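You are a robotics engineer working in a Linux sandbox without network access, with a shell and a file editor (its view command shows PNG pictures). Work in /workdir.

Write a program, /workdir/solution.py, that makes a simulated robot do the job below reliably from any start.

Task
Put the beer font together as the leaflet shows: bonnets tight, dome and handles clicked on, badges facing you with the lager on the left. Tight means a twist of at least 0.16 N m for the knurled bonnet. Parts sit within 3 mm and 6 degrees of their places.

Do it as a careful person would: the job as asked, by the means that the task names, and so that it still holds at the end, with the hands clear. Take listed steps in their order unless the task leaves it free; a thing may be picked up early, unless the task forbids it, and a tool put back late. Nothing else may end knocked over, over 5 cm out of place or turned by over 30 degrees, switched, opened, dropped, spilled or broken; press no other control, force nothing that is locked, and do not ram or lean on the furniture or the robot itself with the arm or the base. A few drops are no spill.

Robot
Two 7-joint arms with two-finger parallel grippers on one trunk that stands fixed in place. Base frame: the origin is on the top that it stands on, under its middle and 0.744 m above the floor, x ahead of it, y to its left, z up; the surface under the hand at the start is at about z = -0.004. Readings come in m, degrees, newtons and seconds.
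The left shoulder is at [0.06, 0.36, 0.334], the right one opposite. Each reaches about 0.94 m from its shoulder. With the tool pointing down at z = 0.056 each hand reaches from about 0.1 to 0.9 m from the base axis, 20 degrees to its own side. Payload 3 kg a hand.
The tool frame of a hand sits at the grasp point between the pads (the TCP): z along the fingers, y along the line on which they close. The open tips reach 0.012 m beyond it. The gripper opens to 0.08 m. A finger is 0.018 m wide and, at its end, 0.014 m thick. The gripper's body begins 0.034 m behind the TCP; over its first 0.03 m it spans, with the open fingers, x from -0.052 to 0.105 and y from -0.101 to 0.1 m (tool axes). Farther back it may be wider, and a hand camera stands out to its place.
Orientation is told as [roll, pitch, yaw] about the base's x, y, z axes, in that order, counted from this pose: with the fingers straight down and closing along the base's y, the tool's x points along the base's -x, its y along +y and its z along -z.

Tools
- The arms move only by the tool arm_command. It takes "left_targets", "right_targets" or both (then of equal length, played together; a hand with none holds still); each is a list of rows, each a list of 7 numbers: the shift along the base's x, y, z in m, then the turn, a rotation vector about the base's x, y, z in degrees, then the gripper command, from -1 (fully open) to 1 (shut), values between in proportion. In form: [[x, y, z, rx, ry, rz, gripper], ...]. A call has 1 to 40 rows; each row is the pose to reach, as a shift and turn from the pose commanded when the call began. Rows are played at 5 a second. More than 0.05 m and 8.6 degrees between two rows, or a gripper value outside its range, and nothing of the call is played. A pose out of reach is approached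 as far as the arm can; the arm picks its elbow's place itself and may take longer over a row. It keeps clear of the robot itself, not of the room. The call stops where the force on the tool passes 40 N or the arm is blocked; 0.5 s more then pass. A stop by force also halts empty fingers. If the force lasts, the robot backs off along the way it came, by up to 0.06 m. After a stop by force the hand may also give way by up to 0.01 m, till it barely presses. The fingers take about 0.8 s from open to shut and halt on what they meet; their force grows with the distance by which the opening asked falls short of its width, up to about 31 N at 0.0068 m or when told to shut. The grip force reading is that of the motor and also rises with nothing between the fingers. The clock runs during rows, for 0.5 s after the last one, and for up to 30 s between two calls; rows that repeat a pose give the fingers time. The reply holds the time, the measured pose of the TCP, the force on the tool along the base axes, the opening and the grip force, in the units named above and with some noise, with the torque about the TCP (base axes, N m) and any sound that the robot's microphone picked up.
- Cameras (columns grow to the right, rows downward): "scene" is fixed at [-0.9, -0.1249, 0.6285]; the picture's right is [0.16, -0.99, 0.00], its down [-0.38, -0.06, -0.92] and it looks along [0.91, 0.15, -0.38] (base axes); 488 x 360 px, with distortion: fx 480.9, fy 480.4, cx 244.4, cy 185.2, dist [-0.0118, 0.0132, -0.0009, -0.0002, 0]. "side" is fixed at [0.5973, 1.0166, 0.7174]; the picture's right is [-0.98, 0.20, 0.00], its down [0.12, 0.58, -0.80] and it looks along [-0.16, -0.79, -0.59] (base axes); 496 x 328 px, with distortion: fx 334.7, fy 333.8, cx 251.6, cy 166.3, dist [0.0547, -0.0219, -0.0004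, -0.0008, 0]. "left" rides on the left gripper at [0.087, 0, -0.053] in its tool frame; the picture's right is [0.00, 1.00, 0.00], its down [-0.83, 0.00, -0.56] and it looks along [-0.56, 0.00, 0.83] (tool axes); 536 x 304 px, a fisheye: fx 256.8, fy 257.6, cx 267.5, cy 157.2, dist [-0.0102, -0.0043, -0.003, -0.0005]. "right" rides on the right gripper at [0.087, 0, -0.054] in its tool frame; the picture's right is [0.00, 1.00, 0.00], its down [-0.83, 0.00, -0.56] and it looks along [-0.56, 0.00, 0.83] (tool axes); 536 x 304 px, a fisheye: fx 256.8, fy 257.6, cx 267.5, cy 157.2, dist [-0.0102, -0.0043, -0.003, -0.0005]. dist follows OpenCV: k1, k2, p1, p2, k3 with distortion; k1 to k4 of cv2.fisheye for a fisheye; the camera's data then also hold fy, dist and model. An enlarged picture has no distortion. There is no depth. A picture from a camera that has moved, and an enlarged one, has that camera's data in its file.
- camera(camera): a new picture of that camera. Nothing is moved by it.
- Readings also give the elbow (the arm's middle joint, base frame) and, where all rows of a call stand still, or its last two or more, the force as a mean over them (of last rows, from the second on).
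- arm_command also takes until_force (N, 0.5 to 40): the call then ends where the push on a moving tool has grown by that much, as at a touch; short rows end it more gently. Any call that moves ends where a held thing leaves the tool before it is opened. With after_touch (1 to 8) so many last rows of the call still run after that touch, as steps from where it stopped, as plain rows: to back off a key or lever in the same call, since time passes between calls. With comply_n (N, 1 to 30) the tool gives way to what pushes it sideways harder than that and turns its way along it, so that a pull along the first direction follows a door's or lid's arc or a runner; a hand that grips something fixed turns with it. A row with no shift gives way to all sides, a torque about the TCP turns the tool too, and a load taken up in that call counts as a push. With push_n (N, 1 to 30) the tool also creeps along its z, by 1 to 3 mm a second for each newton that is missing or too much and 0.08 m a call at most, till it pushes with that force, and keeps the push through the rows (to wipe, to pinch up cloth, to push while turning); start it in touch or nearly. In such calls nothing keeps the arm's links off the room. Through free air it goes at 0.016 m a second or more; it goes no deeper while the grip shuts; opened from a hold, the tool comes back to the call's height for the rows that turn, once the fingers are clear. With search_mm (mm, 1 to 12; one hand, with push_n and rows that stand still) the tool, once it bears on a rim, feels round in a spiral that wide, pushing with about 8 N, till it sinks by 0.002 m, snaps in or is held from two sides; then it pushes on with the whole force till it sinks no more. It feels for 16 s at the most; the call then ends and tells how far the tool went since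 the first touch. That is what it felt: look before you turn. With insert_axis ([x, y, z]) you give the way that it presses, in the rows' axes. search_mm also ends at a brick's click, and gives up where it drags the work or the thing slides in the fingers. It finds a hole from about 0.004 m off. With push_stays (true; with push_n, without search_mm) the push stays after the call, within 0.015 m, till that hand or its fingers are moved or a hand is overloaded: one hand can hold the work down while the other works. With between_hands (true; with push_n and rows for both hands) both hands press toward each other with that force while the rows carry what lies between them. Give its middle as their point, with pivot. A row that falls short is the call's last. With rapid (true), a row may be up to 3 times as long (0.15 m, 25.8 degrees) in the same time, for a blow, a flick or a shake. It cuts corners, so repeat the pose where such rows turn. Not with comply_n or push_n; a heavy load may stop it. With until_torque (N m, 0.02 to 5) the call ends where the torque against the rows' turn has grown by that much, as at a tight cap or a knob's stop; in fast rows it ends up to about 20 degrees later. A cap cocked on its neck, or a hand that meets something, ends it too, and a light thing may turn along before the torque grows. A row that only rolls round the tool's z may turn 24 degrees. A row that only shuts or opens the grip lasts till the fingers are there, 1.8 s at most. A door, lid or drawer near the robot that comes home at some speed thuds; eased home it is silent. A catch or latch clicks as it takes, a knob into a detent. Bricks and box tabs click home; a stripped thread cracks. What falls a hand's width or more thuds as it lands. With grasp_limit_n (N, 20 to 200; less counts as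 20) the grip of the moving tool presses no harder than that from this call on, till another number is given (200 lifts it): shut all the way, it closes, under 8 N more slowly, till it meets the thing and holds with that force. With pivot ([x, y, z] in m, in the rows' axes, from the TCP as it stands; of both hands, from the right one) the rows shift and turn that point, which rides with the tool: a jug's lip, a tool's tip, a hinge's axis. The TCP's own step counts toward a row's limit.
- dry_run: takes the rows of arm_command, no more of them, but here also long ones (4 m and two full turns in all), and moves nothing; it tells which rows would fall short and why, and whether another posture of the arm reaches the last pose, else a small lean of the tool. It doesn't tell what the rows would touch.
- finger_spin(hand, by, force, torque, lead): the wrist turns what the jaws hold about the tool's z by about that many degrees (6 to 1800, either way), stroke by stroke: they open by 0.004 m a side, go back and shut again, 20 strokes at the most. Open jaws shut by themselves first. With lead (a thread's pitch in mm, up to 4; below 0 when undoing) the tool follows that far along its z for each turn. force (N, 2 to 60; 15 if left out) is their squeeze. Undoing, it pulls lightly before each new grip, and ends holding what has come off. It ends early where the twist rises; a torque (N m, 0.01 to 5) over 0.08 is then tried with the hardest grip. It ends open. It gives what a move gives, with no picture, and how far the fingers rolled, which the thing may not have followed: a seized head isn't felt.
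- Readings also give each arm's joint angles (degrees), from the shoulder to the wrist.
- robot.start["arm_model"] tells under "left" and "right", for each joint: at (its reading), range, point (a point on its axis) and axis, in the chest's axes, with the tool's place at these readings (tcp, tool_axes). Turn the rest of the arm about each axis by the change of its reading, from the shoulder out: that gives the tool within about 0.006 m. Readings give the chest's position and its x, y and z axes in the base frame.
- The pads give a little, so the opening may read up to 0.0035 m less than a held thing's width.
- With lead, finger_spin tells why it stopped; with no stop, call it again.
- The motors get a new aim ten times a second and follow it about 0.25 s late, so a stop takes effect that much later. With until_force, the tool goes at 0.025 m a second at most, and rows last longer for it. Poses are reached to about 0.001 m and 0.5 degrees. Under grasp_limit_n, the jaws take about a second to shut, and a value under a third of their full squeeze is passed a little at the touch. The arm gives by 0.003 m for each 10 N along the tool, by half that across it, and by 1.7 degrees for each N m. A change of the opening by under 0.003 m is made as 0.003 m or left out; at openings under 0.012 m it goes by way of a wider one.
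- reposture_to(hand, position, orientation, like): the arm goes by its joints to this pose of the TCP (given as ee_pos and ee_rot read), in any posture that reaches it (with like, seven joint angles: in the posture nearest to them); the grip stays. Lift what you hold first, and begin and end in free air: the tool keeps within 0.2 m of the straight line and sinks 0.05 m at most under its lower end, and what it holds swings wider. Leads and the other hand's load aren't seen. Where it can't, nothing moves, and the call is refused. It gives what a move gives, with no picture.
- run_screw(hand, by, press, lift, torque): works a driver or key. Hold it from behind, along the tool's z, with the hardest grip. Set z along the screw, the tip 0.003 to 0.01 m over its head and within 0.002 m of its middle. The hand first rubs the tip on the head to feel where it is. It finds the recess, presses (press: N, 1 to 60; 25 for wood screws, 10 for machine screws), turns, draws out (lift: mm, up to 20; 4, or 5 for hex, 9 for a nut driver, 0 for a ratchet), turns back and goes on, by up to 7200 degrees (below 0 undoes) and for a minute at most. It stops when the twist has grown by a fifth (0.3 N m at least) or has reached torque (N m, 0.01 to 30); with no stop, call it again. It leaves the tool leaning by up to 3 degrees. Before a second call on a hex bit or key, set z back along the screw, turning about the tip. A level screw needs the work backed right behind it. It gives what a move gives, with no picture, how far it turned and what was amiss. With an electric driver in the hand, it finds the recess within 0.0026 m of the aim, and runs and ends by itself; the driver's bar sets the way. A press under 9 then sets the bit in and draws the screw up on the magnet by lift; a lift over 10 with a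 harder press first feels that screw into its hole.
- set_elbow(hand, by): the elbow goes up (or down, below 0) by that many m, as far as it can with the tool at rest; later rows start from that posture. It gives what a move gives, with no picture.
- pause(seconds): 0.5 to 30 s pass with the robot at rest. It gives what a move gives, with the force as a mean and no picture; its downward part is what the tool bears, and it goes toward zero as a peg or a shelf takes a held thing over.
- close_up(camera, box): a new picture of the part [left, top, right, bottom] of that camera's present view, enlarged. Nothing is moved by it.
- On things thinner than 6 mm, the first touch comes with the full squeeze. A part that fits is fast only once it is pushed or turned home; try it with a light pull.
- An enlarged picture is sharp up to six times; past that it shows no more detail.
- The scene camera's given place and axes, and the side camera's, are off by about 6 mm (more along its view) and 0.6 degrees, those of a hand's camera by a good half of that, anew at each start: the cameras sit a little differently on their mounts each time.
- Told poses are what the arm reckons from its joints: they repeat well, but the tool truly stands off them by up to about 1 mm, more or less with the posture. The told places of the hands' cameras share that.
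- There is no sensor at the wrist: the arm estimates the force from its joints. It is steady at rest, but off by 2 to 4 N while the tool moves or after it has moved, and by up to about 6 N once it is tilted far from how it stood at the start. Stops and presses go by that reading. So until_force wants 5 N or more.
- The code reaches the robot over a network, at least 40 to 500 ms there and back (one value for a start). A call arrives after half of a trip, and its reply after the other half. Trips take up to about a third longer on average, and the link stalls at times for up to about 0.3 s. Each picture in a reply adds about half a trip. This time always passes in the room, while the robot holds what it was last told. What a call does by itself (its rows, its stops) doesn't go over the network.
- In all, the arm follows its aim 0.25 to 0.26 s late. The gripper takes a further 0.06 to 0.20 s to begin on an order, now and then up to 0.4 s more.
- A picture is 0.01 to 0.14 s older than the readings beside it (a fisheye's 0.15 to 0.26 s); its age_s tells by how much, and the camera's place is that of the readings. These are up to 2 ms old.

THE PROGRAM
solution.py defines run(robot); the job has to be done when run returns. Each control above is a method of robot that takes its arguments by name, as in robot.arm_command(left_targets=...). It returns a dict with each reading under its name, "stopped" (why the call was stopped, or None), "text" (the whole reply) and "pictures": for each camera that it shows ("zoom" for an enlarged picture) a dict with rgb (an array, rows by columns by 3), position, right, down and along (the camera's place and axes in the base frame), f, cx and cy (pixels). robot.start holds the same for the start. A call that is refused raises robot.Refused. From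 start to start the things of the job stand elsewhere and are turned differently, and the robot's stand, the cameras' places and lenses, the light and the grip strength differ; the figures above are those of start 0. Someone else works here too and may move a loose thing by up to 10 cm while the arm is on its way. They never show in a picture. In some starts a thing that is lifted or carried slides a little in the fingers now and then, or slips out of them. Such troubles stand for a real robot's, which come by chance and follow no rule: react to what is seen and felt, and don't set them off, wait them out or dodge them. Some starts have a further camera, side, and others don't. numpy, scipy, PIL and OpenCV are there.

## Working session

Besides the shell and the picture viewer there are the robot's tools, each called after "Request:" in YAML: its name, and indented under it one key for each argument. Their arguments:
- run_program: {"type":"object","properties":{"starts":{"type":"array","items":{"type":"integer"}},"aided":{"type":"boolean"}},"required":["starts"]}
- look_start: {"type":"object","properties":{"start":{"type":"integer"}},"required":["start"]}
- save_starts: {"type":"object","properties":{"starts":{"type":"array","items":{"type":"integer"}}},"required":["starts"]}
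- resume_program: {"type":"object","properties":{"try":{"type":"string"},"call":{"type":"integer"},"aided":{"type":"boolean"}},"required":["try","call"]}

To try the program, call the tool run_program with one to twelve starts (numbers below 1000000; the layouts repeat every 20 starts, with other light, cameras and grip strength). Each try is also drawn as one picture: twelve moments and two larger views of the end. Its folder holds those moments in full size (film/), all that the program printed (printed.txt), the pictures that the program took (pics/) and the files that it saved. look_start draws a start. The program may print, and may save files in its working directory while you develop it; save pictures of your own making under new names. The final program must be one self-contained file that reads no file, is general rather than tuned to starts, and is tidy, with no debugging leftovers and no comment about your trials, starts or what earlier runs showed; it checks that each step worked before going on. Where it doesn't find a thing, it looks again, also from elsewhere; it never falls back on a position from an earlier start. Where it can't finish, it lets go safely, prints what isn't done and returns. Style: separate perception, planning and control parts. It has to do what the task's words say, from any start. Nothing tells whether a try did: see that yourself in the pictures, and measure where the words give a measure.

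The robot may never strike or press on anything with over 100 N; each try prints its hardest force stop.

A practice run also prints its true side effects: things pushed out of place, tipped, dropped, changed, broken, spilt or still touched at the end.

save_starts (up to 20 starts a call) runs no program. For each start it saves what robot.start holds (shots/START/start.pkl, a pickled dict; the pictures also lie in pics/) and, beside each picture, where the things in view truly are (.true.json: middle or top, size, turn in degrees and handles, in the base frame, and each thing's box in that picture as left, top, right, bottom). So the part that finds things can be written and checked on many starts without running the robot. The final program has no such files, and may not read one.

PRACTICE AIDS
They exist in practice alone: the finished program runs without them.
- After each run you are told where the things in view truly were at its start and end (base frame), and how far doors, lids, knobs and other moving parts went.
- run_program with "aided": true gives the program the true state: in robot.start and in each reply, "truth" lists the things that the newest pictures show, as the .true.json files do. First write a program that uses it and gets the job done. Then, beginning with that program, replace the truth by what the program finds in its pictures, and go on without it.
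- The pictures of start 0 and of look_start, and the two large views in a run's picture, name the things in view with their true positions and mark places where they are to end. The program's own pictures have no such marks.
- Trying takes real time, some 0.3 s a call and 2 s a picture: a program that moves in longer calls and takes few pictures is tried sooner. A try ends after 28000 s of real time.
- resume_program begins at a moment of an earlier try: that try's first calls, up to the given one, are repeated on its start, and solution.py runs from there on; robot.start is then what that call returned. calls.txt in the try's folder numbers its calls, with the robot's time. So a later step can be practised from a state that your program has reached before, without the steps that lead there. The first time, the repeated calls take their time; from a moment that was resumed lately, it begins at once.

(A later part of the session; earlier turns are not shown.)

```bash
cd /workdir && wc -l src/*.py && cat src/o_fitter.py
```

```text
   100 src/a_head.py
   217 src/b_solids.py
   195 src/c_parts.py
   186 src/d_view.py
   162 src/e_fit.py
   414 src/f_find.py
   105 src/g_kin.py
   248 src/h_space.py
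   530 src/i_plan.py
   254 src/m_control.py
   108 src/n_scout.py
   288 src/o_fitter.py
   122 src/p_job.py
  2929 total
class Handler:
    """Takes parts up and sets them down. Its forces are in newtons."""

    TOUCH, BUMP = 7, 12
    GENTLE, UNLIMITED = 20, 200
    DOUBTFUL, CERTAIN = 0.22, 0.32

    def __init__(self, rig):
        self.rig, self.planner, self.scene = rig, rig.planner, rig.scene
        self.haven = None

    @contextlib.contextmanager
    def visit(self, arm, approach):
        """Brings an arm to the start of an approach, and back out if something there goes wrong."""
        if approach.cost == math.inf:
            raise Setback(f"the {arm.side} arm has no room")
        if not arm.load and arm.opening != approach.opening:
            arm.set_opening(approach.opening)
        self.haven = None
        try:
            self.rig.go(arm, approach.posture)
            yield
        except Setback as setback:
            if isinstance(setback, Obstruction):
                self.planner.shun(arm, approach)
            if self.haven is not None and arm.miss(self.haven) > 0.003:
                arm.push(self.haven, 0.05)
            raise

    def advance(self, arm, pose):
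        """Moves on to a pose that should be in free air, and then is the one to fall back on."""
        arm.move(pose, 0.05, self.BUMP)
        self.haven = pose

    def withdraw(self, arm, pose):
        self.haven = pose
        arm.move(pose, 0.05)

    def look_in(self, arm, approach, balls):
        """Views of balls in the room, taken from two places on the way in."""
        views = []
        for pose in approach.poses[:2]:
            self.advance(arm, pose)
            for view in arm.camera.views_of(balls):
                view.hand += [arm.held] if arm.load else []
                views.append(view)
        return views

    def inspect(self, plan):
        """Looks closely at a plan's part. Returns how well it is seen, and the part as it is seen."""
        scene, part = self.scene, plan.part
        views = self.look_in(plan.arm, plan.approach, framing(part, 0.01))
        score, seen = find_from_near(part, views, scene.near(part, views))
        scene.loose.remove(part)
        if score < self.DOUBTFUL:
            scene.disprove(part)
            raise Setback(f"the {part.kind} is not where it was")
        scene.loose.append(seen)
        return score, seen

    def take(self, plan):
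        arm = plan.arm
        with self.visit(arm, plan.approach):
            score, seen = self.inspect(plan)
            try:
                approach = self.grasp(plan, seen)
            except Obstruction:
                self.planner.failed_holds.append((seen.kind, plan.hold))
                if score < self.CERTAIN:
                    self.scene.loose.remove(seen)
                    self.scene.mislaid.append(seen)
                raise
            self.scene.loose.remove(seen)
            for pose in approach.poses[3:]:
                self.withdraw(arm, pose)
        self.check_load(arm)

    def grasp(self, plan, part):
        """Closes the fingers on a part as it was just seen. Returns the approach that it took."""
        arm, hold, approach = plan.arm, plan.hold, self.planner.adjusted(plan, part)
        if approach is None:
            raise Setback(f"the {part.kind} lies otherwise than it seemed")
        near, grasp = approach.poses[1:3]
        if approach.opening != arm.opening:
            arm.set_opening(approach.opening)
        arm.move(near, within=0.001)
        if arm.push(grasp, 0.025, self.TOUCH):
            arm.lower(-0.001, 0.025)
        if arm.miss(grasp) > (0.007 if is_large(part) else 0.003):
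            raise Obstruction("the fingers meet something")
        slack = apply(inverse(arm.pose), grasp[:3, 3]) * [1, 0, 1] * (not is_large(part))
        arm.set_opening(0.0, grasp_limit_n=self.GENTLE if part.kind == "seal" else self.UNLIMITED)
        least = 0.3 if hold.cost >= MAKESHIFT or part.kind == "seal" else 0.85
        if not max(least * hold.width - 0.0015, 0.001) < arm.width < 1.1 * hold.width + 0.0015:
            arm.set_opening(approach.opening)
            raise Obstruction(f"the fingers did not close on the {part.kind}")
        arm.load = part.at(shift(slack) @ inverse(hold.grip))
        arm.source = Place(shift(off_the_feet(part)) @ part.pose)
        return approach

    def check_load(self, arm):
        """Looks at how the load sits in the fingers, and notes where it was lost if it is gone."""
        views = arm.camera.views_of(framing(arm.held, 0.008))
        if arm.width < 0.001:
            self.scene.mislaid.append(arm.held)
            arm.load = None
            raise Setback(f"the {self.scene.mislaid[-1].kind} has slipped out of the fingers")
        score, seen = find_in_hand(arm.held, views)
        if score > 0.2:
            arm.load = arm.load.at(inverse(views[0].tool) @ seen.pose)

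    def let_go(self, arm, approach):
        """Opens the fingers, and returns the two poses that lead out."""
        arm.load = None
        arm.set_opening(approach.opening)
        return shift(arm.pose[:3, 3] - approach.poses[2, :3, 3]) @ approach.poses[3:]

    def set_down(self, arm, wanted, seat):
        """Sets the load down at the wanted place, or else where there is room."""
        place, approach = self.planner.to_set_down(arm, wanted, seat)
        with self.visit(arm, approach):
            self.advance(arm, approach.poses[1])
            self.check_load(arm)
            part = arm.load.at(place.pose)
            lowest, floor = (thing.surface(0.01)[:, 2].min() for thing in (arm.held, part))
            arm.lower(lowest - floor + (0.0005 if part.kind == "seal" else 0.006), 0.01, self.TOUCH)
            rolls = is_round(part) and is_awry(part)
            (self.scene.mislaid if rolls else self.scene.loose).append(part)
            for pose in self.let_go(arm, approach):
                self.withdraw(arm, pose)

    def put_back(self, arm, seat):
        """Empties a hand: where its load came from, else where there is room, else right below."""
        for _ in range(3):
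            with contextlib.suppress(Setback):
                if arm.load:
                    self.check_load(arm)
                    self.set_down(arm, arm.source, seat)
        if arm.load:
            above = arm.aim
            arm.lower(above[2, 3] - self.scene.table, 0.025, self.TOUCH)
            self.scene.mislaid.append(arm.held)
            arm.load = None
            arm.set_opening(arm.width + 0.012)
            arm.push(above, 0.05)


class Fitter(Handler):
    """Puts parts on their seats and makes them fast."""

    STRONG, FIRM = 20, 29
    TIGHT = 0.3  # N m; the leaflet's 0.16 with a margin for the error of the reading
    FASTENED = ("piston", "bonnet", "dome", "handle")

    def install(self, arm, step):
        """Puts the load on its seat. Says whether it is then felt and seen to be home."""
        approach = self.planner.to_release(arm, step.place(self.scene.font))
        with self.visit(arm, approach):
            font = self.sight_seat(arm, step, approach)
            seat = approach.poses[2] @ arm.load.pose
            seat[:3, 3] = font.point(step.seat)
            arm.heard = ""
            if not any(self.enter(arm, step, font, seat) for _ in range(2)):
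                raise Obstruction(f"the {step.title} does not go in")
            self.scene.fitted[step] = arm.load.at(seat)
            return self.secure(arm, step, font, approach)

    def mend(self, step):
        """Looks again at a part that may not be home, and fastens it anew if it is in its seat."""
        scene, part = self.scene, self.scene.fitted[step]
        plan = self.planner.to_regrasp(part)
        with self.visit(plan.arm, plan.approach):
            views = self.look_in(plan.arm, plan.approach, framing(part, 0.025))
            font = scene.font_near(step.seat, views)
            seen = self.seen_on_seat(step, font, views)
            if seen and step.is_home(font, seen) and step.kind != "bonnet":
                return True
            if seen and step.has_entered(font, seen) and step.kind in self.FASTENED:
                scene.fitted[step] = part.at(shift(seen.ball()[0] - part.ball()[0]) @ part.pose)
                return self.secure(plan.arm, step, font, self.grasp(plan, scene.fitted[step]))
        del scene.fitted[step]
        (scene.loose if seen else scene.mislaid).append(seen or part)
        raise Setback(f"the {step.title} is not in its place")

    def sight_seat(self, arm, step, approach):
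        seated = arm.load.at(self.scene.font.frame(*step.seat))
        height = self.scene.font.point(0, 0, (step.mouth + step.snag) / 2)[2]
        balls = [((*middle[:2], height), radius) for middle, radius in framing(seated, 0.015)]
        return self.scene.font_near(step.seat, self.look_in(arm, approach, balls))

    def seen_on_seat(self, step, font, views):
        """The step's part as the views show it at its seat, or None."""
        part = self.scene.fitted[step].at(font.frame(*step.seat))
        others = [font, *(thing for other, thing in self.scene.fitted.items() if other != step)]
        score, seen = find_seated(part, views, others)
        if score > (0.35 if step.kind == "seal" else 0.18):
            return seen
        return part if step.kind == "seal" and shows_seal(views, font, step.seat) else None

    def enter(self, arm, step, font, seat):
        """Lowers the load into its seat, feeling for the way if need be. Says if it went in."""
        self.check_load(arm)
        seated = seat @ inverse(arm.load.pose)
        hover = shift(((step.mouth - step.seat[2]) * font.scale + 4) * MM * UP) @ seated
        if not self.planner.allows(arm, [hover, shift(0.002 * UP) @ seated]):
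            raise Setback(f"the {step.kind} has shifted too far in the fingers")
        arm.move(hover, force=self.BUMP)
        if step.kind == "seal":
            arm.push(seated, 0.01, self.TOUCH)
            return True
        if (self.press_in if step.kind == "piston" else self.feel_in)(arm, step, font, seated):
            return True
        arm.move(shift(0.02 * UP) @ hover, 0.03)
        return False

    def feel_in(self, arm, step, font, seated):
        """Lowers the load lightly, and feels round for the way if it bears on a rim."""
        for again in (False, True):
            if again:
                arm.play(np.zeros((3, 6)), push_n=8 if is_large(arm.load) else 10, search_mm=4,
                         insert_axis=[0, 0, -1])
            arm.lower(arm.aim[2, 3] - seated[2, 3] + 0.012, 0.011, self.TOUCH)
            if font.drawn(arm.held.origin)[2] < step.snag + again:
                return True
        return False

    def press_in(self, arm, step, font, seated):
        """Presses a piston in, and a tight seal ahead of it. On the rim, it tries a little aside."""
        across = unit(np.cross(seated[:3, 1], UP))
        for x, y in ((0, 0), (1, 0), (-1, 0), (0, 1), (0, -1), (2, 0), (-2, 0)):
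            if x or y:
                above = 0.0014 * (x * across + y * seated[:3, 1]) + 0.021 * font.scale * UP
                arm.push(shift(above) @ seated, 0.02)
            for force in (self.BUMP, self.FIRM, self.FIRM):
                arm.lower(arm.aim[2, 3] - seated[2, 3] + 0.012, 0.008, force)
                height = font.drawn(arm.held.origin)[2]
                if height < step.snag:
                    return True
            if height < TAP_TOP - 4:
                return True
        return False

    def secure(self, arm, step, font, approach):
        """Fastens a seated load and withdraws. Says whether it is felt and seen to be home."""
        try:
            fast = self.fasten(arm, step, font)
        finally:
            way_out = self.let_go(arm, approach)
        views = []
        for pose in way_out:
            self.withdraw(arm, pose)
            views += arm.camera.views_of(framing(self.scene.fitted[step], 0.012))
        seen = self.seen_on_seat(step, font, views)
        return fast and seen is not None and step.is_home(font, seen)

    def fasten(self, arm, step, font):
        """Screws, presses or clicks the load home. Says if it was felt or heard to get there."""
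        if step.kind == "bonnet":
            aside = length((arm.pose[:3, 3] - font.point(step.seat))[:2])
            return aside < 0.002 and angle_between(arm.pose[:3, 2], -UP) < 2.5 and self.screw(arm)
        if step.kind in self.FASTENED:
            arm.lower(arm.aim[2, 3] - arm.pose[2, 3], 0.02)
            if step.kind != "piston":
                arm.lower(0.028, 0.008, self.FIRM)
            elif font.drawn(arm.held.origin)[2] > step.seat[2]:
                arm.lower(0.02, 0.005, self.STRONG)
        elif step.kind != "seal":
            play = (font.point(step.seat) - arm.held.origin) * [1, 1, 0]
            arm.push(shift(0.6 * play + 0.001 * UP) @ arm.aim, 0.005)
        return step.kind not in ("dome", "handle") or "snap" in arm.heard

    def screw(self, arm):
        """Runs the bonnet down, then twists it once more to measure that it is tight."""
        start, posture = arm.pose, arm.posture
        for _ in range(3):
            if arm.call("finger_spin", hand=arm.side, by=1800, force=15, torque=self.TIGHT,
                        lead=1.5):
                break
        arm.opening = arm.width
        grasp = shift((arm.pose[2, 3] - start[2, 3]) * UP) @ start
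        halfway = arm.kinematics.tool((posture + arm.posture) / 2)[0]
        for degrees in (-math.degrees(difference(start, halfway)[5]), -20, -10):
            arm.move(grasp @ turn("z", degrees))
        arm.set_opening(0.0)
        twist = np.radians(np.outer(np.arange(1, 31), [0, 0, 0, 0, 0, -0.7]))
        return "torque" in (arm.play(twist, until_torque=self.TIGHT) or "")
```

```bash
cd /workdir && cat src/p_job.py && cat dev/build.sh && cat dev/dbg.py
```

```text
def leaflet_steps():
    steps = [Step("drip tray", "tray", (TRAY_X, 0, 6.4), 11, 8.4),
             Step("drip grid", "grid", (TRAY_X, 0, 23), 31, 24.3)]
    for side, sign in SIDES.items():
        steps += [Step(f"{side} {kind}", kind, (TAP_X, sign * TAP_Y, height), mouth, snag)
                  for kind, height, mouth, snag in (("seal", TAP_TOP - 3, TAP_TOP, TAP_TOP),
                                                    ("piston", 195, 219, 204),
                                                    ("bonnet", 202.8, 245, 216))]
    steps.append(Step("dome", "dome", (0, 0, 227.3), COLUMN_TOP, 231.8))
    steps += [Step(kind, kind, (0, SIDES[side] * TAP_Y, 211), SLOT_TOP, 215)
              for kind, side in (("lager badge", "left"), ("cider badge", "right"))]
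    steps += [Step(f"{side} handle", "handle", (TAP_X, sign * TAP_Y, 228), 245, 238)
              for side, sign in SIDES.items()]
    return steps


class Job:
    """Works through the leaflet."""

    ATTEMPTS, DOUBTS = 14, 4

    def __init__(self, robot):
        self.rig = Rig(robot)
        self.scout = Scout(self.rig)
        self.steps, self.done = leaflet_steps(), []
        self.fitter = None

    def prepare(self):
        self.scout.take_stock([step.kind for step in self.steps])
        self.fitter = Fitter(self.rig)

    def seat_of(self, part):
        scene = self.rig.scene
        steps = [step for step in self.steps if step.kind == part.kind]
        return min(steps, key=lambda step: step in scene.fitted).place(scene.font)

    def parts_for(self, step):
        """The loose parts that would do for a step. Whatever is missing is looked for first."""
        scene = self.rig.scene
        while scene.mislaid:
            part = scene.mislaid.pop()
            self.scout.find(part.kind, part.ball()[0])
        if all(part.kind != step.kind for part in scene.loose):
            self.scout.find(step.kind)
        parts = [part for part in scene.loose if part.kind == step.kind]
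        if not parts:
            raise Impasse(f"no {step.kind} is to be found")
        return parts

    def plans_for(self, step, parts):
        """Plans to clear the seat, to move the step's part, and to make room around that part."""
        scene, planner = self.rig.scene, self.rig.planner
        for other in scene.beside(parts[0].at(step.place(scene.font).pose), 0.006):
            yield planner.to_shift(other, self.seat_of(other))[1]
        yield planner.choose(parts, step)
        for other in scene.beside(parts[0], 0.06):
            yield planner.to_shift(other, self.seat_of(other))[1]

    def attempt(self, step):
        """Moves one part, or mends the step's own. Says whether the step is done by that."""
        scene, fitter = self.rig.scene, self.fitter
        if step in scene.fitted:
            return fitter.mend(step)
        parts = self.parts_for(step)
        plan = next(filter(None, self.plans_for(step, parts)), None)
        if plan is None:
            scene.loose.remove(parts[0])
            scene.disprove(parts[0])
            raise Setback(f"the {step.kind} is out of reach where it seems to be")
        seat = self.seat_of(plan.part)
        try:
            fitter.take(plan)
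            if plan.stopover is None:
                return fitter.install(plan.arm, step)
            fitter.set_down(plan.arm, plan.stopover, seat)
            return False
        finally:
            fitter.put_back(plan.arm, seat)

    def check_print(self, step):
        """Takes a badge that does not read right from the front for loose again."""
        scene = self.rig.scene
        seen = self.scout.read(scene.fitted[step])
        if seen is not scene.fitted[step]:
            del scene.fitted[step]
            scene.loose.append(seen)
            raise Setback(f"the {step.title} is the wrong way round")

    def do(self, step):
        """Works at a step. Says whether it is done; if not, its part is at least on the seat."""
        doubts = 0
        for _ in range(self.ATTEMPTS):
            try:
                if self.attempt(step):
                    if is_badge(step):
                        self.check_print(step)
                    return True
            except Setback as setback:
                print(f"{step.title}: {setback}")
            doubts = doubts + 1 if step in self.rig.scene.fitted else 0
            if doubts == self.DOUBTS:
                return False
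        raise Impasse(f"the {step.title} has failed too often")

    def run(self):
        try:
            self.prepare()
            for step in self.steps:
                if self.do(step):
                    self.done.append(step)
                    print(f"{step.title}: done")
        except (Impasse, Setback) as reason:
            print(f"Stopped: {reason}.")
        for arm in self.rig.arms:
            with contextlib.suppress(Setback):
                self.rig.park(arm)
        undone = [step.title for step in self.steps if step not in self.done]
        print("Not done: " + ", ".join(undone) if undone else "The font is put together.")


def run(robot):
    Job(robot).run()
#!/bin/bash
cd /workdir; cat src/*.py "$@" > solution.py; python3 -m py_compile solution.py; rm -rf __pycache__

import pickle, time, os
np.set_printoptions(suppress=True,linewidth=200,precision=2)
class Spy:
    "logs every call; keeps the pictures' data"
    def __init__(s,robot):
        s.r=robot;s.start=robot.start;s.Refused=robot.Refused;s.n=0;s.f=open('log.txt','w');s.t0=time.time();s.truth=[];s.k=0;s.setbacks=0;s.dump=open('fits.pkl','wb');s.views=open('views.pkl','wb')
    def log(s,*a):
        print(*a,file=s.f,flush=True)
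    def __getattr__(s,name):
        def call(**kw):
            side=kw.get('hand') or kw.get('camera') or ('left' if 'left_targets' in kw else 'right' if 'right_targets' in kw else s.__dict__.get('side','left'))
            s.side=side
            brief=' '.join(f'{k}={v}' if not k.endswith('targets') else f'{len(v)}x{np.round(np.array(v[-1][:3])*1e3,1).tolist()}' for k,v in kw.items() if k not in('hand','camera','position','orientation','like','box','seconds'))
            try: o=getattr(s.r,name)(**kw)
            except s.Refused as e:
                s.log('REFUSED',name,side,np.round(kw.get('like',[])),np.round(kw.get('position',[]),3),e);raise
            s.n+=1
            if s.n>globals().get('MAX_CALLS',1100): raise SystemExit
            if 'time' in o:
                std=('stopped','text','time','pictures','truth','chest position','chest axes','head pan, tilt')
                extra={k:v for k,v in o.items() if k not in std and not k.startswith(('left_','right_')) and 'joints allow' not in k and not k.startswith(('stopped in','stops so far','the hardest')) and 'fingers rolled' not in k}
                s.log(f"  #{s.n} t{o['time']:.0f}/{time.time()-s.t0:.0f}",name[:5],side[0],brief,np.round(np.array(o[side+'_ee_pos'])*1e3,1).tolist(),'F',o[side+'_force'],'w',round(o[side+'_width']*1e3,1),o[side+'_gripper_force'],np.round(o[side+'_joint angles']).astype(int).tolist() if name=='reposture_to' else '','LIKE '+str(np.round(kw['like'])) if 'like' in kw and np.abs(np.array(kw['like'])-o[side+'_joint angles']).max()>8 else '','M',o[side+'_moment'],'R',o[side+'_ee_rot'],'STOP '+o['stopped'][11:].replace(' hand): the force on the tool changed by as much as was asked',' uf)').replace('; the commanded pose now lies on the row\'s line, as far along as the tool got','')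 if o['stopped'] else '','EXTRA '+str(extra) if extra else '')
                if name=='finger_spin' or o['stopped'] or 'search_mm' in kw: print(s.n,o['text'],file=open('texts.txt','a'))
            if o.get('truth'): s.truth=o['truth'];print(s.n,o['truth'],file=open('truth.txt','a'))
            return o
        return call
def pack(v):
    return dict(n=v.n,f=v.focal,cx=v.centre[0],cy=v.centre[1],told=v.told,side=v.camera.arm.side,corr=v.camera.correction.copy(),cast=getattr(v.camera,'cast',None),hand=(v.tool,v.opening),more=v.hand)
def _tile(v,th,others,size=300):
    k=size/max(v.rgb.shape[:2]);im=cv2.resize((255*(v.rgb[...,::-1]/255.)**0.75).astype(np.uint8),None,fx=k,fy=k,interpolation=cv2.INTER_AREA)
    P,_=v.outline(th,v.pixel_size(th.ball()[0])*9,others)
    for u,w in (v.project(P)+.5)*k-.5: cv2.circle(im,(int(u*16),int(w*16)),8,(0,255,0),-1,cv2.LINE_AA,4)
    return im[::-1,::-1]
def _install(S):
    import sys
    G=globals();depth=[0]
    e0=Camera.enlarge
    def enlarge(self,box):
        v=e0(self,box);v.n=S.n;pickle.dump((S.n,cv2.imencode('.jpg',v.rgb,[cv2.IMWRITE_JPEG_QUALITY,95])[1],pack(v)),S.views);S.views.flush();return v
    Camera.enlarge=enlarge
    def wrapfit(name,oi):
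        f0=G[name]
        def f(*a,**k):
            depth[0]+=1
            try: r=f0(*a,**k)
            finally: depth[0]-=1
            g,V=a[:2]
            if depth[0]==0 and 0<len(V)<=4 and g.kind!='pads':
                th=r[1] if isinstance(r,tuple) else r;oth=a[oi] if len(a)>oi else k.get('others',());S.k+=1
                R=V[-1].tool[:3,:3];who=sys._getframe(1).f_code.co_name
                c=g.drawn(g.ball()[0]) if g.kind!='font' else g.drawn(V[-1].tool[:3,3])
                S.log(f'FIT{S.k} {who} {g.kind} tool-d',(th.point(c)-g.point(c))@R*1e3,np.degrees(difference(g.pose,th.pose)[3:]@R),f's{th.scale/g.scale:.3f} g{grade(g,V,.0004,oth):.2f}>{grade(th,V,.0004,oth):.2f}',f'm{r[0]:.2f}' if isinstance(r,tuple) else '')
                cv2.imwrite(f'f{S.k}.jpg',np.hstack([_tile(v,th,oth) for v in V]))
                pickle.dump((S.k,who,g,th,[pack(v) for v in V],list(oth)),S.dump);S.dump.flush()
            return r
        G[name]=f
    wrapfit('fit',4);wrapfit('settle',4)
    for n,i in (('find_in_hand',9),('find_seated',2),('find_from_near',2)):
        if n in G: wrapfit(n,i)
    s0=Scene.seek
    def seek(self,name,views,*a,**k):
        t=time.time();depth[0]+=1
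        try: r=s0(self,name,views,*a,**k)
        finally: depth[0]-=1
        S.log('SEEK',name,len(views),[(round(float(m),2),(th.ball()[0]*1e3).round().tolist(),round(float(th.axis[2]),2)) for m,th in r],f'{time.time()-t:.0f}s')
        pickle.dump(([pack(v) for v in views],self),open(f'seek{S.n}_{name[:4]}.pkl','wb'));return r
    Scene.seek=seek
    c0=Planner.choose
    def choose(self,parts,step,*a,**k):
        t=time.time();pickle.dump((self.scene,step),open(f'scene{S.n}.pkl','wb'));r=c0(self,parts,step,*a,**k)
        S.log(f'CHOOSE @{S.n}',step.title,r and (r[1].side,'tilt',round(angle_between(r[2].grip[:3,2],-UP)*np.sign(r[2].grip[2,0]+1e-9)),round(float(r[2].cost),2),round(float(r[3].cost),2),round(float(r[3].opening),3)),f'{time.time()-t:.0f}s');return r
    Planner.choose=choose
    def after(cls,name,fn):
        f0=getattr(cls,name)
        def f(self,*a,**k):
            r=f0(self,*a,**k);fn(r,self,*a);return r
        setattr(cls,name,f)
    def true(kind,near):
        c=[x for x in S.truth if kind in x['name']]
        return min(c,key=lambda x:length(x['centre']-near)) if c else None
    def cmp(th):
        m=th.point(th.drawn(th.corners()).min(0)/2+th.drawn(th.corners()).max(0)/2);x=true(th.kind,m)
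        return '' if not x else f"true-belief {((x['centre']-m)*1e3).round(1)} tilt {x.get('tilt',0)}/{angle_between(th.axis,UP):.0f}"
    after(Fitter,'enter',lambda r,self,arm,step,font,seat:S.log('ENTER',step.title,r,font.drawn(arm.held.origin)-step.seat,cmp(arm.held)))
    after(Fitter,'fasten',lambda r,self,arm,step,*a:S.log('FASTEN',step.title,r))
    after(Handler,'check_load',lambda r,self,arm:S.log('LOAD',cmp(arm.held)))
    after(Fitter,'seen_on_seat',lambda r,self,step,font,views:S.log('SEEN',step.title,r and (step.is_home(font,r),font.drawn(r.origin)-step.seat,cmp(r))))
    after(Planner,'to_regrasp',lambda r,self,part:S.log('MEND',part.kind,r.arm.side,r.hold.cost,r.approach.cost))
    after(Planner,'to_shift',lambda r,self,part,seat:S.log('SHIFT',part.kind,r[0],r[1] and (r[1].arm.side,r[1].hold.cost,r[1].stopover.pose[:3,3].round(3))))
    after(Scout,'read',lambda r,self,b:S.log('READ',r is b))
    if 'DROPS' in G:
        # DROPS: {step title: list of moments ('low' / 'high')}; opens the fingers behind the program's back
        def drop(self,arm):
            if G['DROPS'].get(S.step) and G['DROPS'][S.step][0]==sys._getframe(1).f_locals['when']:
                G['DROPS'][S.step].pop(0);S.log('DROP',arm.load.kind,(arm.pose[:3,3]*1e3).round())
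                arm.set_opening(min(arm.width+.02,.08));arm.rest(1);arm.set_opening(0.);S.setbacks-=2
        t0=Handler.take
        def take(self,plan):
            t0(self,plan);when='low';drop(self,plan.arm)
            if plan.arm.width<.001: self.check_load(plan.arm)
        Handler.take=take
        r0=Arm.reposture
        def reposture(self,q):
            r=r0(self,q);when='high'
            if self.load and r:
                drop(None,self)
                if self.width<.001: raise Setback('left the tool')
            return r
        Arm.reposture=reposture
    i0=Setback.__init__
    def init(self,*a):
        i0(self,*a)
        if not isinstance(self,Refusal): S.log('SETBACK',*a);S.setbacks+=1
        if S.setbacks>G.get('MAX_SETBACKS',9): raise SystemExit
    Setback.__init__=init
    for c in list(G.values()):
        if isinstance(c,type) and c.__module__==Job.__module__ and c.__name__!='Job':
            c.__module__='__main__';setattr(sys.modules['__main__'],c.__name__,c)
    d0=Job.do
    def do(self,step):
        pickle.dump((self.rig.scene,[(a.camera.correction,a.camera.cast,a.parked,a.opening,a.load) for a in self.rig.arms],step.title,S.start0),open(f'state{S.n}.pkl','wb'))
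        S.log(f'STEP @{S.n}',step.title);S.step=step.title
        if step.title in G.get('SKIP',()): return False
        if step.title==G.get('STOP_AT'): raise SystemExit
        return d0(self,step)
    Job.do=do
    if 'RESUME' in G:
        scene,arms,title,S.start=pickle.loads(G['RESUME'])
        def prepare(self):
            self.rig.planner.scene=scene;self.fitter=Fitter(self.rig)
            scene.font.solids=font_shape();scene.stand.solids=stand_shape()
            for t in scene.loose+list(scene.fitted.values()): t.solids=KINDS[t.kind].solids
            for a,x in zip(self.rig.arms,arms): a.camera.correction,a.camera.cast,a.parked,a.opening,a.load=x
            self.steps[:]=self.steps[[s.title for s in self.steps].index(title):];self.rig.arms[0].rest()
        Job.prepare=prepare
    S.start0={k:v for k,v in S.start.items() if k!='truth'}
    S.start0['pictures']={k:dict(p,rgb=np.zeros((*p['rgb'].shape[:2],0),np.uint8)) for k,p in S.start['pictures'].items()}
_run=run
def run(robot):
    S=Spy(robot);_install(S)
    try: _run(S)
    except SystemExit: pass
```

```bash
cd /workdir && cat src/a_head.py src/m_control.py src/n_scout.py; cat dev/e.sh dev/lg.sh dev/ed.py
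```

```text
"""Assembles the beer font in the order of its leaflet.

The file has five parts: geometry, shapes, perception, planning and control, then the job.
Lengths are in metres and angles in degrees, but for the shapes, which are drawn in millimetres.
"""
import contextlib
import copy
import functools
import itertools
import math
from typing import NamedTuple

import cv2
import numpy as np
from scipy.linalg import block_diag
from scipy.sparse.csgraph import dijkstra
from scipy.spatial.distance import cdist
from scipy.spatial.transform import Rotation

MM = 0.001
UP = np.array([0.0, 0.0, 1.0])
DOWNWARD = np.diag([-1.0, 1, -1, 1])
CHANCE = np.random.default_rng(0)


# ======================================================================================
# Geometry
# ======================================================================================

def shift(x, y=None, z=None):
    """A pure translation, as a 4 x 4 pose."""
    pose = np.eye(4)
    pose[:3, 3] = x if y is None else (x, y, z)
    return pose


def turn(axis, degrees):
    """A pure rotation about a named or given axis, as a 4 x 4 pose."""
    if isinstance(axis, str):
        axis = np.eye(3)["xyz".index(axis)]
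    pose = np.eye(4)
    pose[:3, :3] = cv2.Rodrigues(unit(np.asarray(axis, float)) * math.radians(degrees))[0]
    return pose


def inverse(pose):
    result = np.eye(4)
    result[:3, :3] = pose[:3, :3].T
    result[:3, 3] = -pose[:3, :3].T @ pose[:3, 3]
    return result


def apply(pose, points):
    return np.asarray(points, float) @ pose[:3, :3].T + pose[:3, 3]


def length(vectors):
    return np.linalg.norm(vectors, axis=-1)


def unit(vectors):
    return vectors / np.maximum(length(vectors), 1e-12)[..., None]


def nudged(pose, step):
    """The pose shifted by step[:3] and turned about its own origin by step[3:6] (radians)."""
    result = pose.copy()
    result[:3, :3] = cv2.Rodrigues(np.array(step[3:6], float))[0] @ pose[:3, :3]
    result[:3, 3] += step[:3]
    return result


def difference(start, end):
    """The step for which nudged(start, step) is end."""
    spin = Rotation.from_matrix(end[:3, :3] @ start[:3, :3].T).as_rotvec()
    return np.concatenate([end[:3, 3] - start[:3, 3], spin])


def angle_between(a, b):
    return math.degrees(math.acos(np.clip(unit(a) @ unit(b), -1, 1)))


def heading(vector):
    return math.degrees(math.atan2(vector[1], vector[0]))


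def wrapped(degrees):
    return (degrees + 180) % 360 - 180


def lattice(*axes):
    """Every combination of the given values, one to a row."""
    return np.stack(np.meshgrid(*axes, indexing="ij"), -1).reshape(-1, len(axes)).astype(float)


def span(reach, step):
    """Evenly spaced values from -reach to reach, zero among them."""
    count = int(round(reach / step))
    return np.arange(-count, count + 1) * step


# ======================================================================================
# Control
# ======================================================================================

class Setback(Exception):
    """Something did not work; the step may be tried again."""


class Obstruction(Setback):
    """An arm did not get where it was to go; it had better try another way."""


class Refusal(Obstruction):
    """The robot has turned a call down, and nothing has moved."""


class Impasse(Exception):
    """The job cannot go on."""


def trouble(stopped):
    """What it means that a move through free air was stopped for this reason."""
    return (Setback if "left the tool" in stopped else Obstruction)(stopped)


class Arm:
    """Moves one arm and its fingers. Both arms share the newest readings.

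    Aim and opening are what it was last told. The pose of its load is kept in the tool frame.
    """

    def __init__(self, robot, side, readings):
        self.robot, self.side, self.readings = robot, side, readings
        self.kinematics = Kinematics(side, robot.start)
        self.aim, self.opening = self.pose, WIDEST
        self.load, self.source, self.heard = None, None, ""
        self.resting, self.parked = True, False
        self.camera = Camera(self, robot.start["pictures"][side])

    def reading(self, name):
        return np.array(self.readings[f"{self.side}_{name}"], float)

    @property
    def pose(self):
        pose = shift(self.reading("ee_pos"))
        pose[:3, :3] = Rotation.from_euler("xyz", self.reading("ee_rot"), degrees=True).as_matrix()
        return pose @ DOWNWARD

    @property
    def posture(self):
        return self.reading("joint angles")

    @property
    def width(self):
        return float(self.reading("width"))

    @property
    def held(self):
        """The load, where it is in the room."""
        return self.load.at(self.pose @ self.load.pose)

    def obstacle(self, posture=PARKED):
        """This arm, in a posture, as the other one has to see it."""
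        kinematics = self.kinematics
        frames = kinematics.frames(posture)
        hand = apply(frames[0, -1],
                     np.array([(0, 0, -20), (0, 65, -75), (0, -65, -75), (70, 0, -75)]) * MM)
        return Balls(np.vstack([kinematics.balls(frames)[0], hand]),
                     np.concatenate([kinematics.radii, [0.06] * len(hand)]) + 0.024)

    def call(self, name, **arguments):
        try:
            reply = getattr(self.robot, name)(**arguments)
        except self.robot.Refused as refusal:
            raise Refusal(refusal) from refusal
        self.readings.update(reply)
        self.resting = name == "pause"
        self.heard += str(reply.get("heard", ""))
        if reply["stopped"] or "hand" in arguments or "push_n" in arguments:
            self.aim = self.pose
        return reply["stopped"]

    def rest(self, seconds=0.5):
        self.call("pause", seconds=seconds)

    def play(self, steps, **options):
        """Plays steps from the aim as rows. Returns why that was stopped, or None."""
        grip = np.clip(1 - 2 * self.opening / WIDEST, -1, 1)
        rows = [[*step[:3], *np.degrees(step[3:]), grip] for step in steps]
        self.aim = nudged(self.aim, steps[-1])
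        return self.call("arm_command", **{f"{self.side}_targets": np.array(rows).tolist()},
                         **options)

    def push(self, goal, speed, force=None):
        """Moves the tool straight toward a pose, until it is there or meets that force."""
        step = difference(self.aim, goal)
        count = min(math.ceil(max(length(step[:3]) / (speed * 0.2), length(step[3:]) / 0.1, 1)), 40)
        return self.play([step * (k + 1) / count for k in range(count)],
                         **({"until_force": force} if force else {}))

    def lower(self, distance, speed, force=None):
        return self.push(shift(-distance * UP) @ self.aim, speed, force)

    def miss(self, goal):
        return length(difference(self.pose, goal) * np.repeat([1, 0.05], 3))

    def move(self, goal, speed=0.06, force=None, within=0.002):
        """Moves the tool straight to a pose, through what should be free air."""
        for again in (False, True):
            if self.miss(goal) < (0.002 if again else within):
                return
            if again:
                self.aim = self.pose
            stopped = self.push(goal, speed, force)
            if stopped:
                raise trouble(stopped)
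        if self.miss(goal) > 0.004:
            raise Obstruction(f"the {self.side} arm falls short")

    def set_opening(self, opening, **options):
        self.opening = opening
        if self.play(np.zeros((3, 6)), **options):
            self.play(np.zeros((3, 6)))

    def travel(self, space, goal):
        """Goes round the obstacles to a posture.

        A move that the robot turns down is tried in stages, by other routes, then as plain rows.
        """
        failed = []
        for _ in range(10):
            other = 0 < len(failed) < 4 and space.route(self.posture, goal, failed)
            route = other or space.route(self.posture, goal) or space.detour(self.posture, goal)
            if not route:
                break
            for posture in route:
                made = (self.reposture(posture)
                        or all(map(self.reposture, np.linspace(self.posture, posture, 5)[1:]))
                        or (failed and not other and self.glide(space, posture)))
                astray = self.kinematics.apart(self.posture, posture) > 0.03
                if not made or (astray and posture is not route[-1]):
                    failed.append(np.concatenate([self.posture, posture]))
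                    break
            else:
                return
        raise Obstruction(f"the {self.side} arm finds no way")

    def glide(self, space, posture):
        """Takes the tool by rows along the way that it would go by the joints."""
        count = int(np.abs(posture - self.posture).sum() / 3.5) + 2
        poses = self.kinematics.tool(np.linspace(self.posture, posture, count)[1:])
        for stretch in np.array_split(poses, count // 16 + 1):
            if space.follow(stretch[None], self.posture[None])[1][0] == math.inf:
                return False
            stopped = self.play([difference(self.aim, pose) for pose in stretch])
            if stopped:
                raise trouble(stopped)
            if self.miss(stretch[-1]) > 0.006:
                self.push(self.pose, 0.1)
                return False
        return True

    def reposture(self, posture):
        pose = self.kinematics.tool(posture)[0] @ DOWNWARD
        angles = Rotation.from_matrix(pose[:3, :3]).as_euler("xyz", degrees=True)
        try:
            stopped = self.call("reposture_to", hand=self.side, position=pose[:3, 3].tolist(),
                                orientation=angles.tolist(), like=posture.tolist())
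        except Refusal:
            return False
        if stopped:
            raise trouble(stopped)
        return True


class Camera:
    """The camera on a hand.

    Its correction says how it truly sits on its mount, and its cast how it shows white.
    """

    def __init__(self, arm, picture):
        self.arm = arm
        self.correction, self.cast = np.eye(4), np.array([1, 0.9, 0.8])
        self.focal = np.array([picture["f"], picture["fy"]])
        self.centre = np.array([picture["cx"], picture["cy"]])
        self.size = np.array(picture["rgb"].shape[1::-1])
        self.mount = inverse(arm.pose) @ View(picture, self, arm.pose, arm.width).told

    def enlarge(self, box):
        arm = self.arm
        if not arm.resting:
            arm.rest()
        reply = arm.robot.close_up(camera=arm.side, box=[float(value) for value in box])
        return View(reply["pictures"]["zoom"], self, arm.pose, arm.width)

    def view_of(self, middle, radius):
        """An enlarged picture of a ball in the room."""
        local = apply(inverse(self.arm.pose @ self.mount @ self.correction), middle)
        aside = math.atan2(length(local[:2]), local[2])
        pixel = np.clip(self.centre + self.focal * aside * unit(local[:2]), 0, self.size)
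        half = np.clip(self.focal[0] * math.atan(radius / length(local)), 25, 150)
        return self.enlarge([*np.maximum(pixel - half, 0), *np.minimum(pixel + half, self.size)])

    def views_of(self, balls):
        return [self.view_of(middle, radius) for middle, radius in balls]

    def overview(self):
        """Most of what the camera sees, in three enlarged pictures."""
        return [self.enlarge(np.reshape(box * self.size, -1)) for box in
                np.array([[(0.3, 0), (0.7, 0.74)], [(0.11, 0.07), (0.37, 0.74)],
                          [(0.63, 0.07), (0.89, 0.74)]])]

    def views_of_pads(self):
        arm = self.arm
        views = [self.view_of(apply(arm.pose, (0.006, side * (arm.width / 2 + 0.006), 0.003)), 0.02)
                 for side in (1, -1)]
        for view in views:
            view.hand = []
        return views


class Rig:
    """Both arms. One works at a time, while the other is parked."""

    def __init__(self, robot):
        readings = dict(robot.start)
        self.arms = [Arm(robot, side, readings) for side in SIDES]
        self.planner = Planner(UnknownScene(), self.arms)

    @property
    def scene(self):
        return self.planner.scene

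    def nearest_first(self):
        return sorted(self.arms, key=lambda arm: arm.parked)

    def go(self, arm, posture):
        for other in self.arms:
            if other is not arm:
                self.park(other)
        arm.parked = False
        arm.travel(self.planner.space(arm, load=arm.load), posture)

    def park(self, arm):
        if not arm.parked:
            others = [other.obstacle(other.posture) for other in self.arms if other is not arm]
            arm.travel(Space(arm.kinematics, self.planner.obstacles() + others, self.scene.table,
                             arm.width, arm.load), PARKED)
            arm.parked = True


# ======================================================================================
# The job
# ======================================================================================

class Scout:
    """Takes the cameras round to find out where things are."""

    LIKELY, POSSIBLE = 0.32, 0.2

    def __init__(self, rig):
        self.rig, self.planner = rig, rig.planner

    def survey(self):
        views = []
        for arm in self.rig.nearest_first():
            for posture in self.planner.to_survey(arm):
                with contextlib.suppress(Setback):
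                    self.rig.go(arm, posture)
                    views += arm.camera.overview()
        return views

    def look_at(self, arm, middles, radius, direction):
        """Views of balls in the room, from about that direction; none if the arm can't."""
        posture = self.planner.to_view(arm, np.mean(middles, 0), 0.34, direction)
        with contextlib.suppress(Setback):
            if posture is not None:
                self.rig.go(arm, posture)
                return [arm.camera.view_of(middle, radius) for middle in middles]
        return []

    def get_bearings(self):
        """Finds the font and what stands around it, and calibrates the cameras on the way."""
        rig, pad_views = self.rig, []
        for arm in sorted(rig.arms, key=lambda arm: -arm.pose[1, 3] * SIDES[arm.side]):
            rig.park(arm)
            views = arm.camera.views_of_pads()
            centre_camera(arm.camera, views)
            pad_views += views
        views = self.survey()
        for view in views:
            view.cover(rig.scene.things())
        font = find_font(views)
        font = calibrate(font, [view for view in views if view.shows(*font.ball())], pad_views,
                         (10, 8, 6, 4, 2.5, 1.5, 1.5))
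        self.planner.scene = Scene(font, views)
        for arm in rig.nearest_first():
            balance(arm.camera, views, rig.scene.greys())
            views += self.look_at(arm, font.point(lattice((-115, -5), (-55, 55), [0])), 0.085,
                                  font.pose[:3, :3] @ (-0.35, 0.6 * SIDES[arm.side], 1))
        rig.scene.mask(views)
        return views

    def take_stock(self, names):
        """Gets its bearings and finds the named parts, from afar or else from near."""
        views = self.get_bearings()
        scene = self.rig.scene
        for name in sorted(set(names), key=list(KINDS).index):
            found = scene.seek(name, views, names.count(name), scene.spots(KINDS[name].grain))
            scene.loose += [thing for score, thing in found if score > self.POSSIBLE]
        scene.ground += [thing.origin for thing in scene.loose]
        for name in names:
            if sum(part.kind == name for part in scene.loose) < names.count(name):
                self.find(name)

    def read(self, badge):
        """A standing badge, turned as its print is seen to be from the side that it should face."""
        middle, radius = badge.ball()
        for arm in self.rig.nearest_first():
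            views = self.look_at(arm, [middle], radius, UP - badge.pose[:3, 0])
            if views and unit(middle - views[0].eye) @ badge.pose[:3, 0] > 0.4:
                return as_printed(badge, views)
        return badge

    def seek_around(self, name, place, radius=0.14):
        """Looks closely at the table around a place, from two sides."""
        scene, views = self.rig.scene, []
        place = np.array([*place[:2], scene.table])
        middles = place + lattice((-0.5, 0.5), (-0.5, 0.5), [0]) * radius
        outward = unit((place - scene.font.origin) * [1, 1, 0])
        for lean in (-0.35, 0.35):
            direction = UP + 0.2 * outward + lean * np.cross(UP, outward)
            arms = sorted(self.rig.arms, key=lambda arm: 0.3 * arm.parked - place[1] * SIDES[arm.side])
            views += (self.look_at(arms[0], middles, 0.7 * radius, direction)
                      or self.look_at(arms[1], middles, 0.7 * radius, direction))
        scene.mask(views)
        return scene.seek(name, views, 1, scene.spots(KINDS[name].grain, place, radius), True)

    def seek_all_over(self, name):
        scene, views = self.rig.scene, self.survey()
        scene.mask(views)
        return scene.seek(name, views, 1, scene.spots(KINDS[name].grain), True)

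    def find(self, name, last_place=None):
        """Looks for a part: where it last was, then all over from afar, then closely."""
        scene, found = self.rig.scene, []
        centre = scene.font.origin if last_place is None else last_place
        places = sorted(lattice((0.07, 0.3, 0.53), span(0.46, 0.23), [0]),
                        key=lambda place: length(place - centre))
        searches = [functools.partial(self.seek_around, name, place) for place in [centre, *places]]
        searches.insert(1, functools.partial(self.seek_all_over, name))
        for index, search in enumerate(searches):
            found = sorted(found + search(), key=lambda pair: -pair[0])
            if found and found[0][0] > max(self.LIKELY - 0.04 * index, self.POSSIBLE):
                break
        scene.loose += [thing for score, thing in found[:1] if score > self.POSSIBLE]



#!/bin/bash
/workdir/dev/ev.sh "$@" | grep -v 'EXTRA {head' | grep -v '^ENTER.*True\|^SEEN.*True\|seen_on_seat seal\|^CHOOSE.*None\|^SHIFT.*inf\|^REFUSED\|left the tool$\|has slipped\|^#.* finge' | awk '/^CHOOSE/{split($0,a,","); if(a[4]+a[5]<4) next} /check_load/{if(substr($NF,2)+0>0.2) next} {print}' | sed -E 's/SETBACK the//; s/\.0([],])/\1/g; s/([0-9]\.[0-9][0-9])[0-9]{5,}/\1/g; s/ where it seems to be//; s/^(FIT[0-9]+ [a-z_]+ [a-z ]+) .* g/\1 g/; s/ [0-9]+s$//' | uniq
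#!/bin/bash
# usage: lg.sh RUN [lo hi] : events only, or all calls between two call numbers
d=$(ls -d /workdir/runs/*$1* | tail -1)
if [ -z "$2" ]; then grep -E "^[A-Z]|EXTRA|LIKE|STOP" $d/log.txt | grep -vE "^STEP|STOP.* uf\)" ; else awk -v lo=$2 -v hi=$3 '/^  #/{n=substr($1,2)+0} n>=lo&&n<=hi' $d/log.txt | grep -v " pause "; fi | sed -E 's/^ +//; s/ +/ /g; s/, /,/g; s/\[ /[/g; s/ \]/]/g; s/t[0-9]+\/[0-9]+ //; s/arm_c //; s/until_force/uf/; s/tool-d //; s/true-belief /T/; s/find_//; s/np.float64//g; s/np.(True|False)_/\1/g; s/array//g' | if [ -z "$M" ]; then sed -E 's/M \[[^]]*\] R \[[^]]*\]//'; else cat; fi | cut -c1-${W:-210}
def sub(f,a,b):
    f='/workdir/'+(f if '/' in f else f'src/{f}.py');s=open(f).read();assert s.count(a)==1,(f,a[:60],s.count(a));open(f,'w').write(s.replace(a,b))
def between(f,a,b,new):
    "replaces from the start of a up to (not including) b"
    f='/workdir/'+(f if '/' in f else f'src/{f}.py');s=open(f).read();assert s.count(a)==1,(f,a,s.count(a));i=s.index(a);j=s.index(b,i+1) if b else len(s);open(f,'w').write(s[:i]+new+s[j:])
```

```bash
cd /workdir && ls; ls runs | tail -20; d=$(ls -d runs/041*85*); grep -n "STOP" $d/log.txt | grep -v "uf)" | cut -c1-420 | head
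```

```text
dev
pics
runs
shots
solution.py
src
start0
v
038_start75
039_start7
040_start67
040_start76
040_start77
040_start81
041_start78
041_start79
041_start80
041_start82
041_start83
041_start84
041_start85
041_start86
042_start68
042_start69
042_start75
042_start79
042_start83
042_start86
224:  #247 t527/926 finge l by=1800 force=15 torque=0.3 lead=1.5 [323.3, -75.9, 210.0] F [-1.3, 0.2, 0.8] w 0.0 19.8   M [0.14, -0.07, 0.17] R [1.0, 0.3, -136.5] STOP ut on nothing EXTRA {'strokes': 5}
225:  #248 t529/929 arm_c l 10x[20.1, 17.4, 0.0] [326.5, -79.7, 210.8] F [-0.9, -4.3, 1.0] w 0.8 1.2   M [-0.03, -0.08, 0.04] R [1.5, -1.4, -109.6] STOP row 7 (left hand): the force on the tool passed its limit at 46 N (the readings are from after the stop); the commanded pose is now the measured one 
241:  #261 t566/964 finge l by=1800 force=15 torque=0.3 lead=1.5 [341.8, -57.7, 212.9] F [-3.4, 0.5, 2.0] w 51.7 0.1   M [-0.07, -0.19, 0.11] R [0.0, 0.0, 157.2] STOP t the wrist rose to the torque asked for EXTRA {'strokes': 2}
246:  #266 t574/973 arm_c l 30x[0.0, 0.0, 0.0] until_torque=0.3 [341.6, -57.9, 212.6] F [-2.5, 1.2, 2.3] w 32.7 27.8   M [-0.07, -0.22, 0.1] R [0.0, 0.0, 170.8] STOP row 10 (left hand): the torque grew by the amount asked; the commanded pose is now the measured one 
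388:  #392 t905/1347 finge l by=1800 force=15 torque=0.3 lead=1.5 [356.4, -181.7, 212.5] F [-2.6, 0.6, 1.7] w 50.2 0.0   M [-0.02, -0.23, 0.11] R [-0.3, 0.0, -95.5] STOP t the wrist rose to the torque asked for EXTRA {'strokes': 4}
393:  #397 t913/1355 arm_c l 30x[0.0, 0.0, 0.0] until_torque=0.3 [356.4, -181.6, 212.6] F [-2.7, 1.8, -0.3] w 32.7 25.7   M [-0.17, -0.16, 0.08] R [0.1, -0.1, -120.1] STOP row 11 (left hand): the torque grew by the amount asked; the commanded pose is now the measured one 
431:  #432 t974/1411 arm_c r 3x[0.0, 0.0, 0.0] push_n=10 search_mm=4 insert_axis=[0, 0, -1] [425.2, -112.8, 244.2] F [1.3, 1.4, 2.1] w 50.9 27.6   M [-0.08, 0.0, 0.0] R [-0.2, 1.3, 107.0] STOP row 3 (right hand): it sank and bears again, or is held from two sides; the commanded pose is now the measured one EXTRA {'the right tool went since the first touch': [-0.0009, -0.0012, -0.0001]}
```

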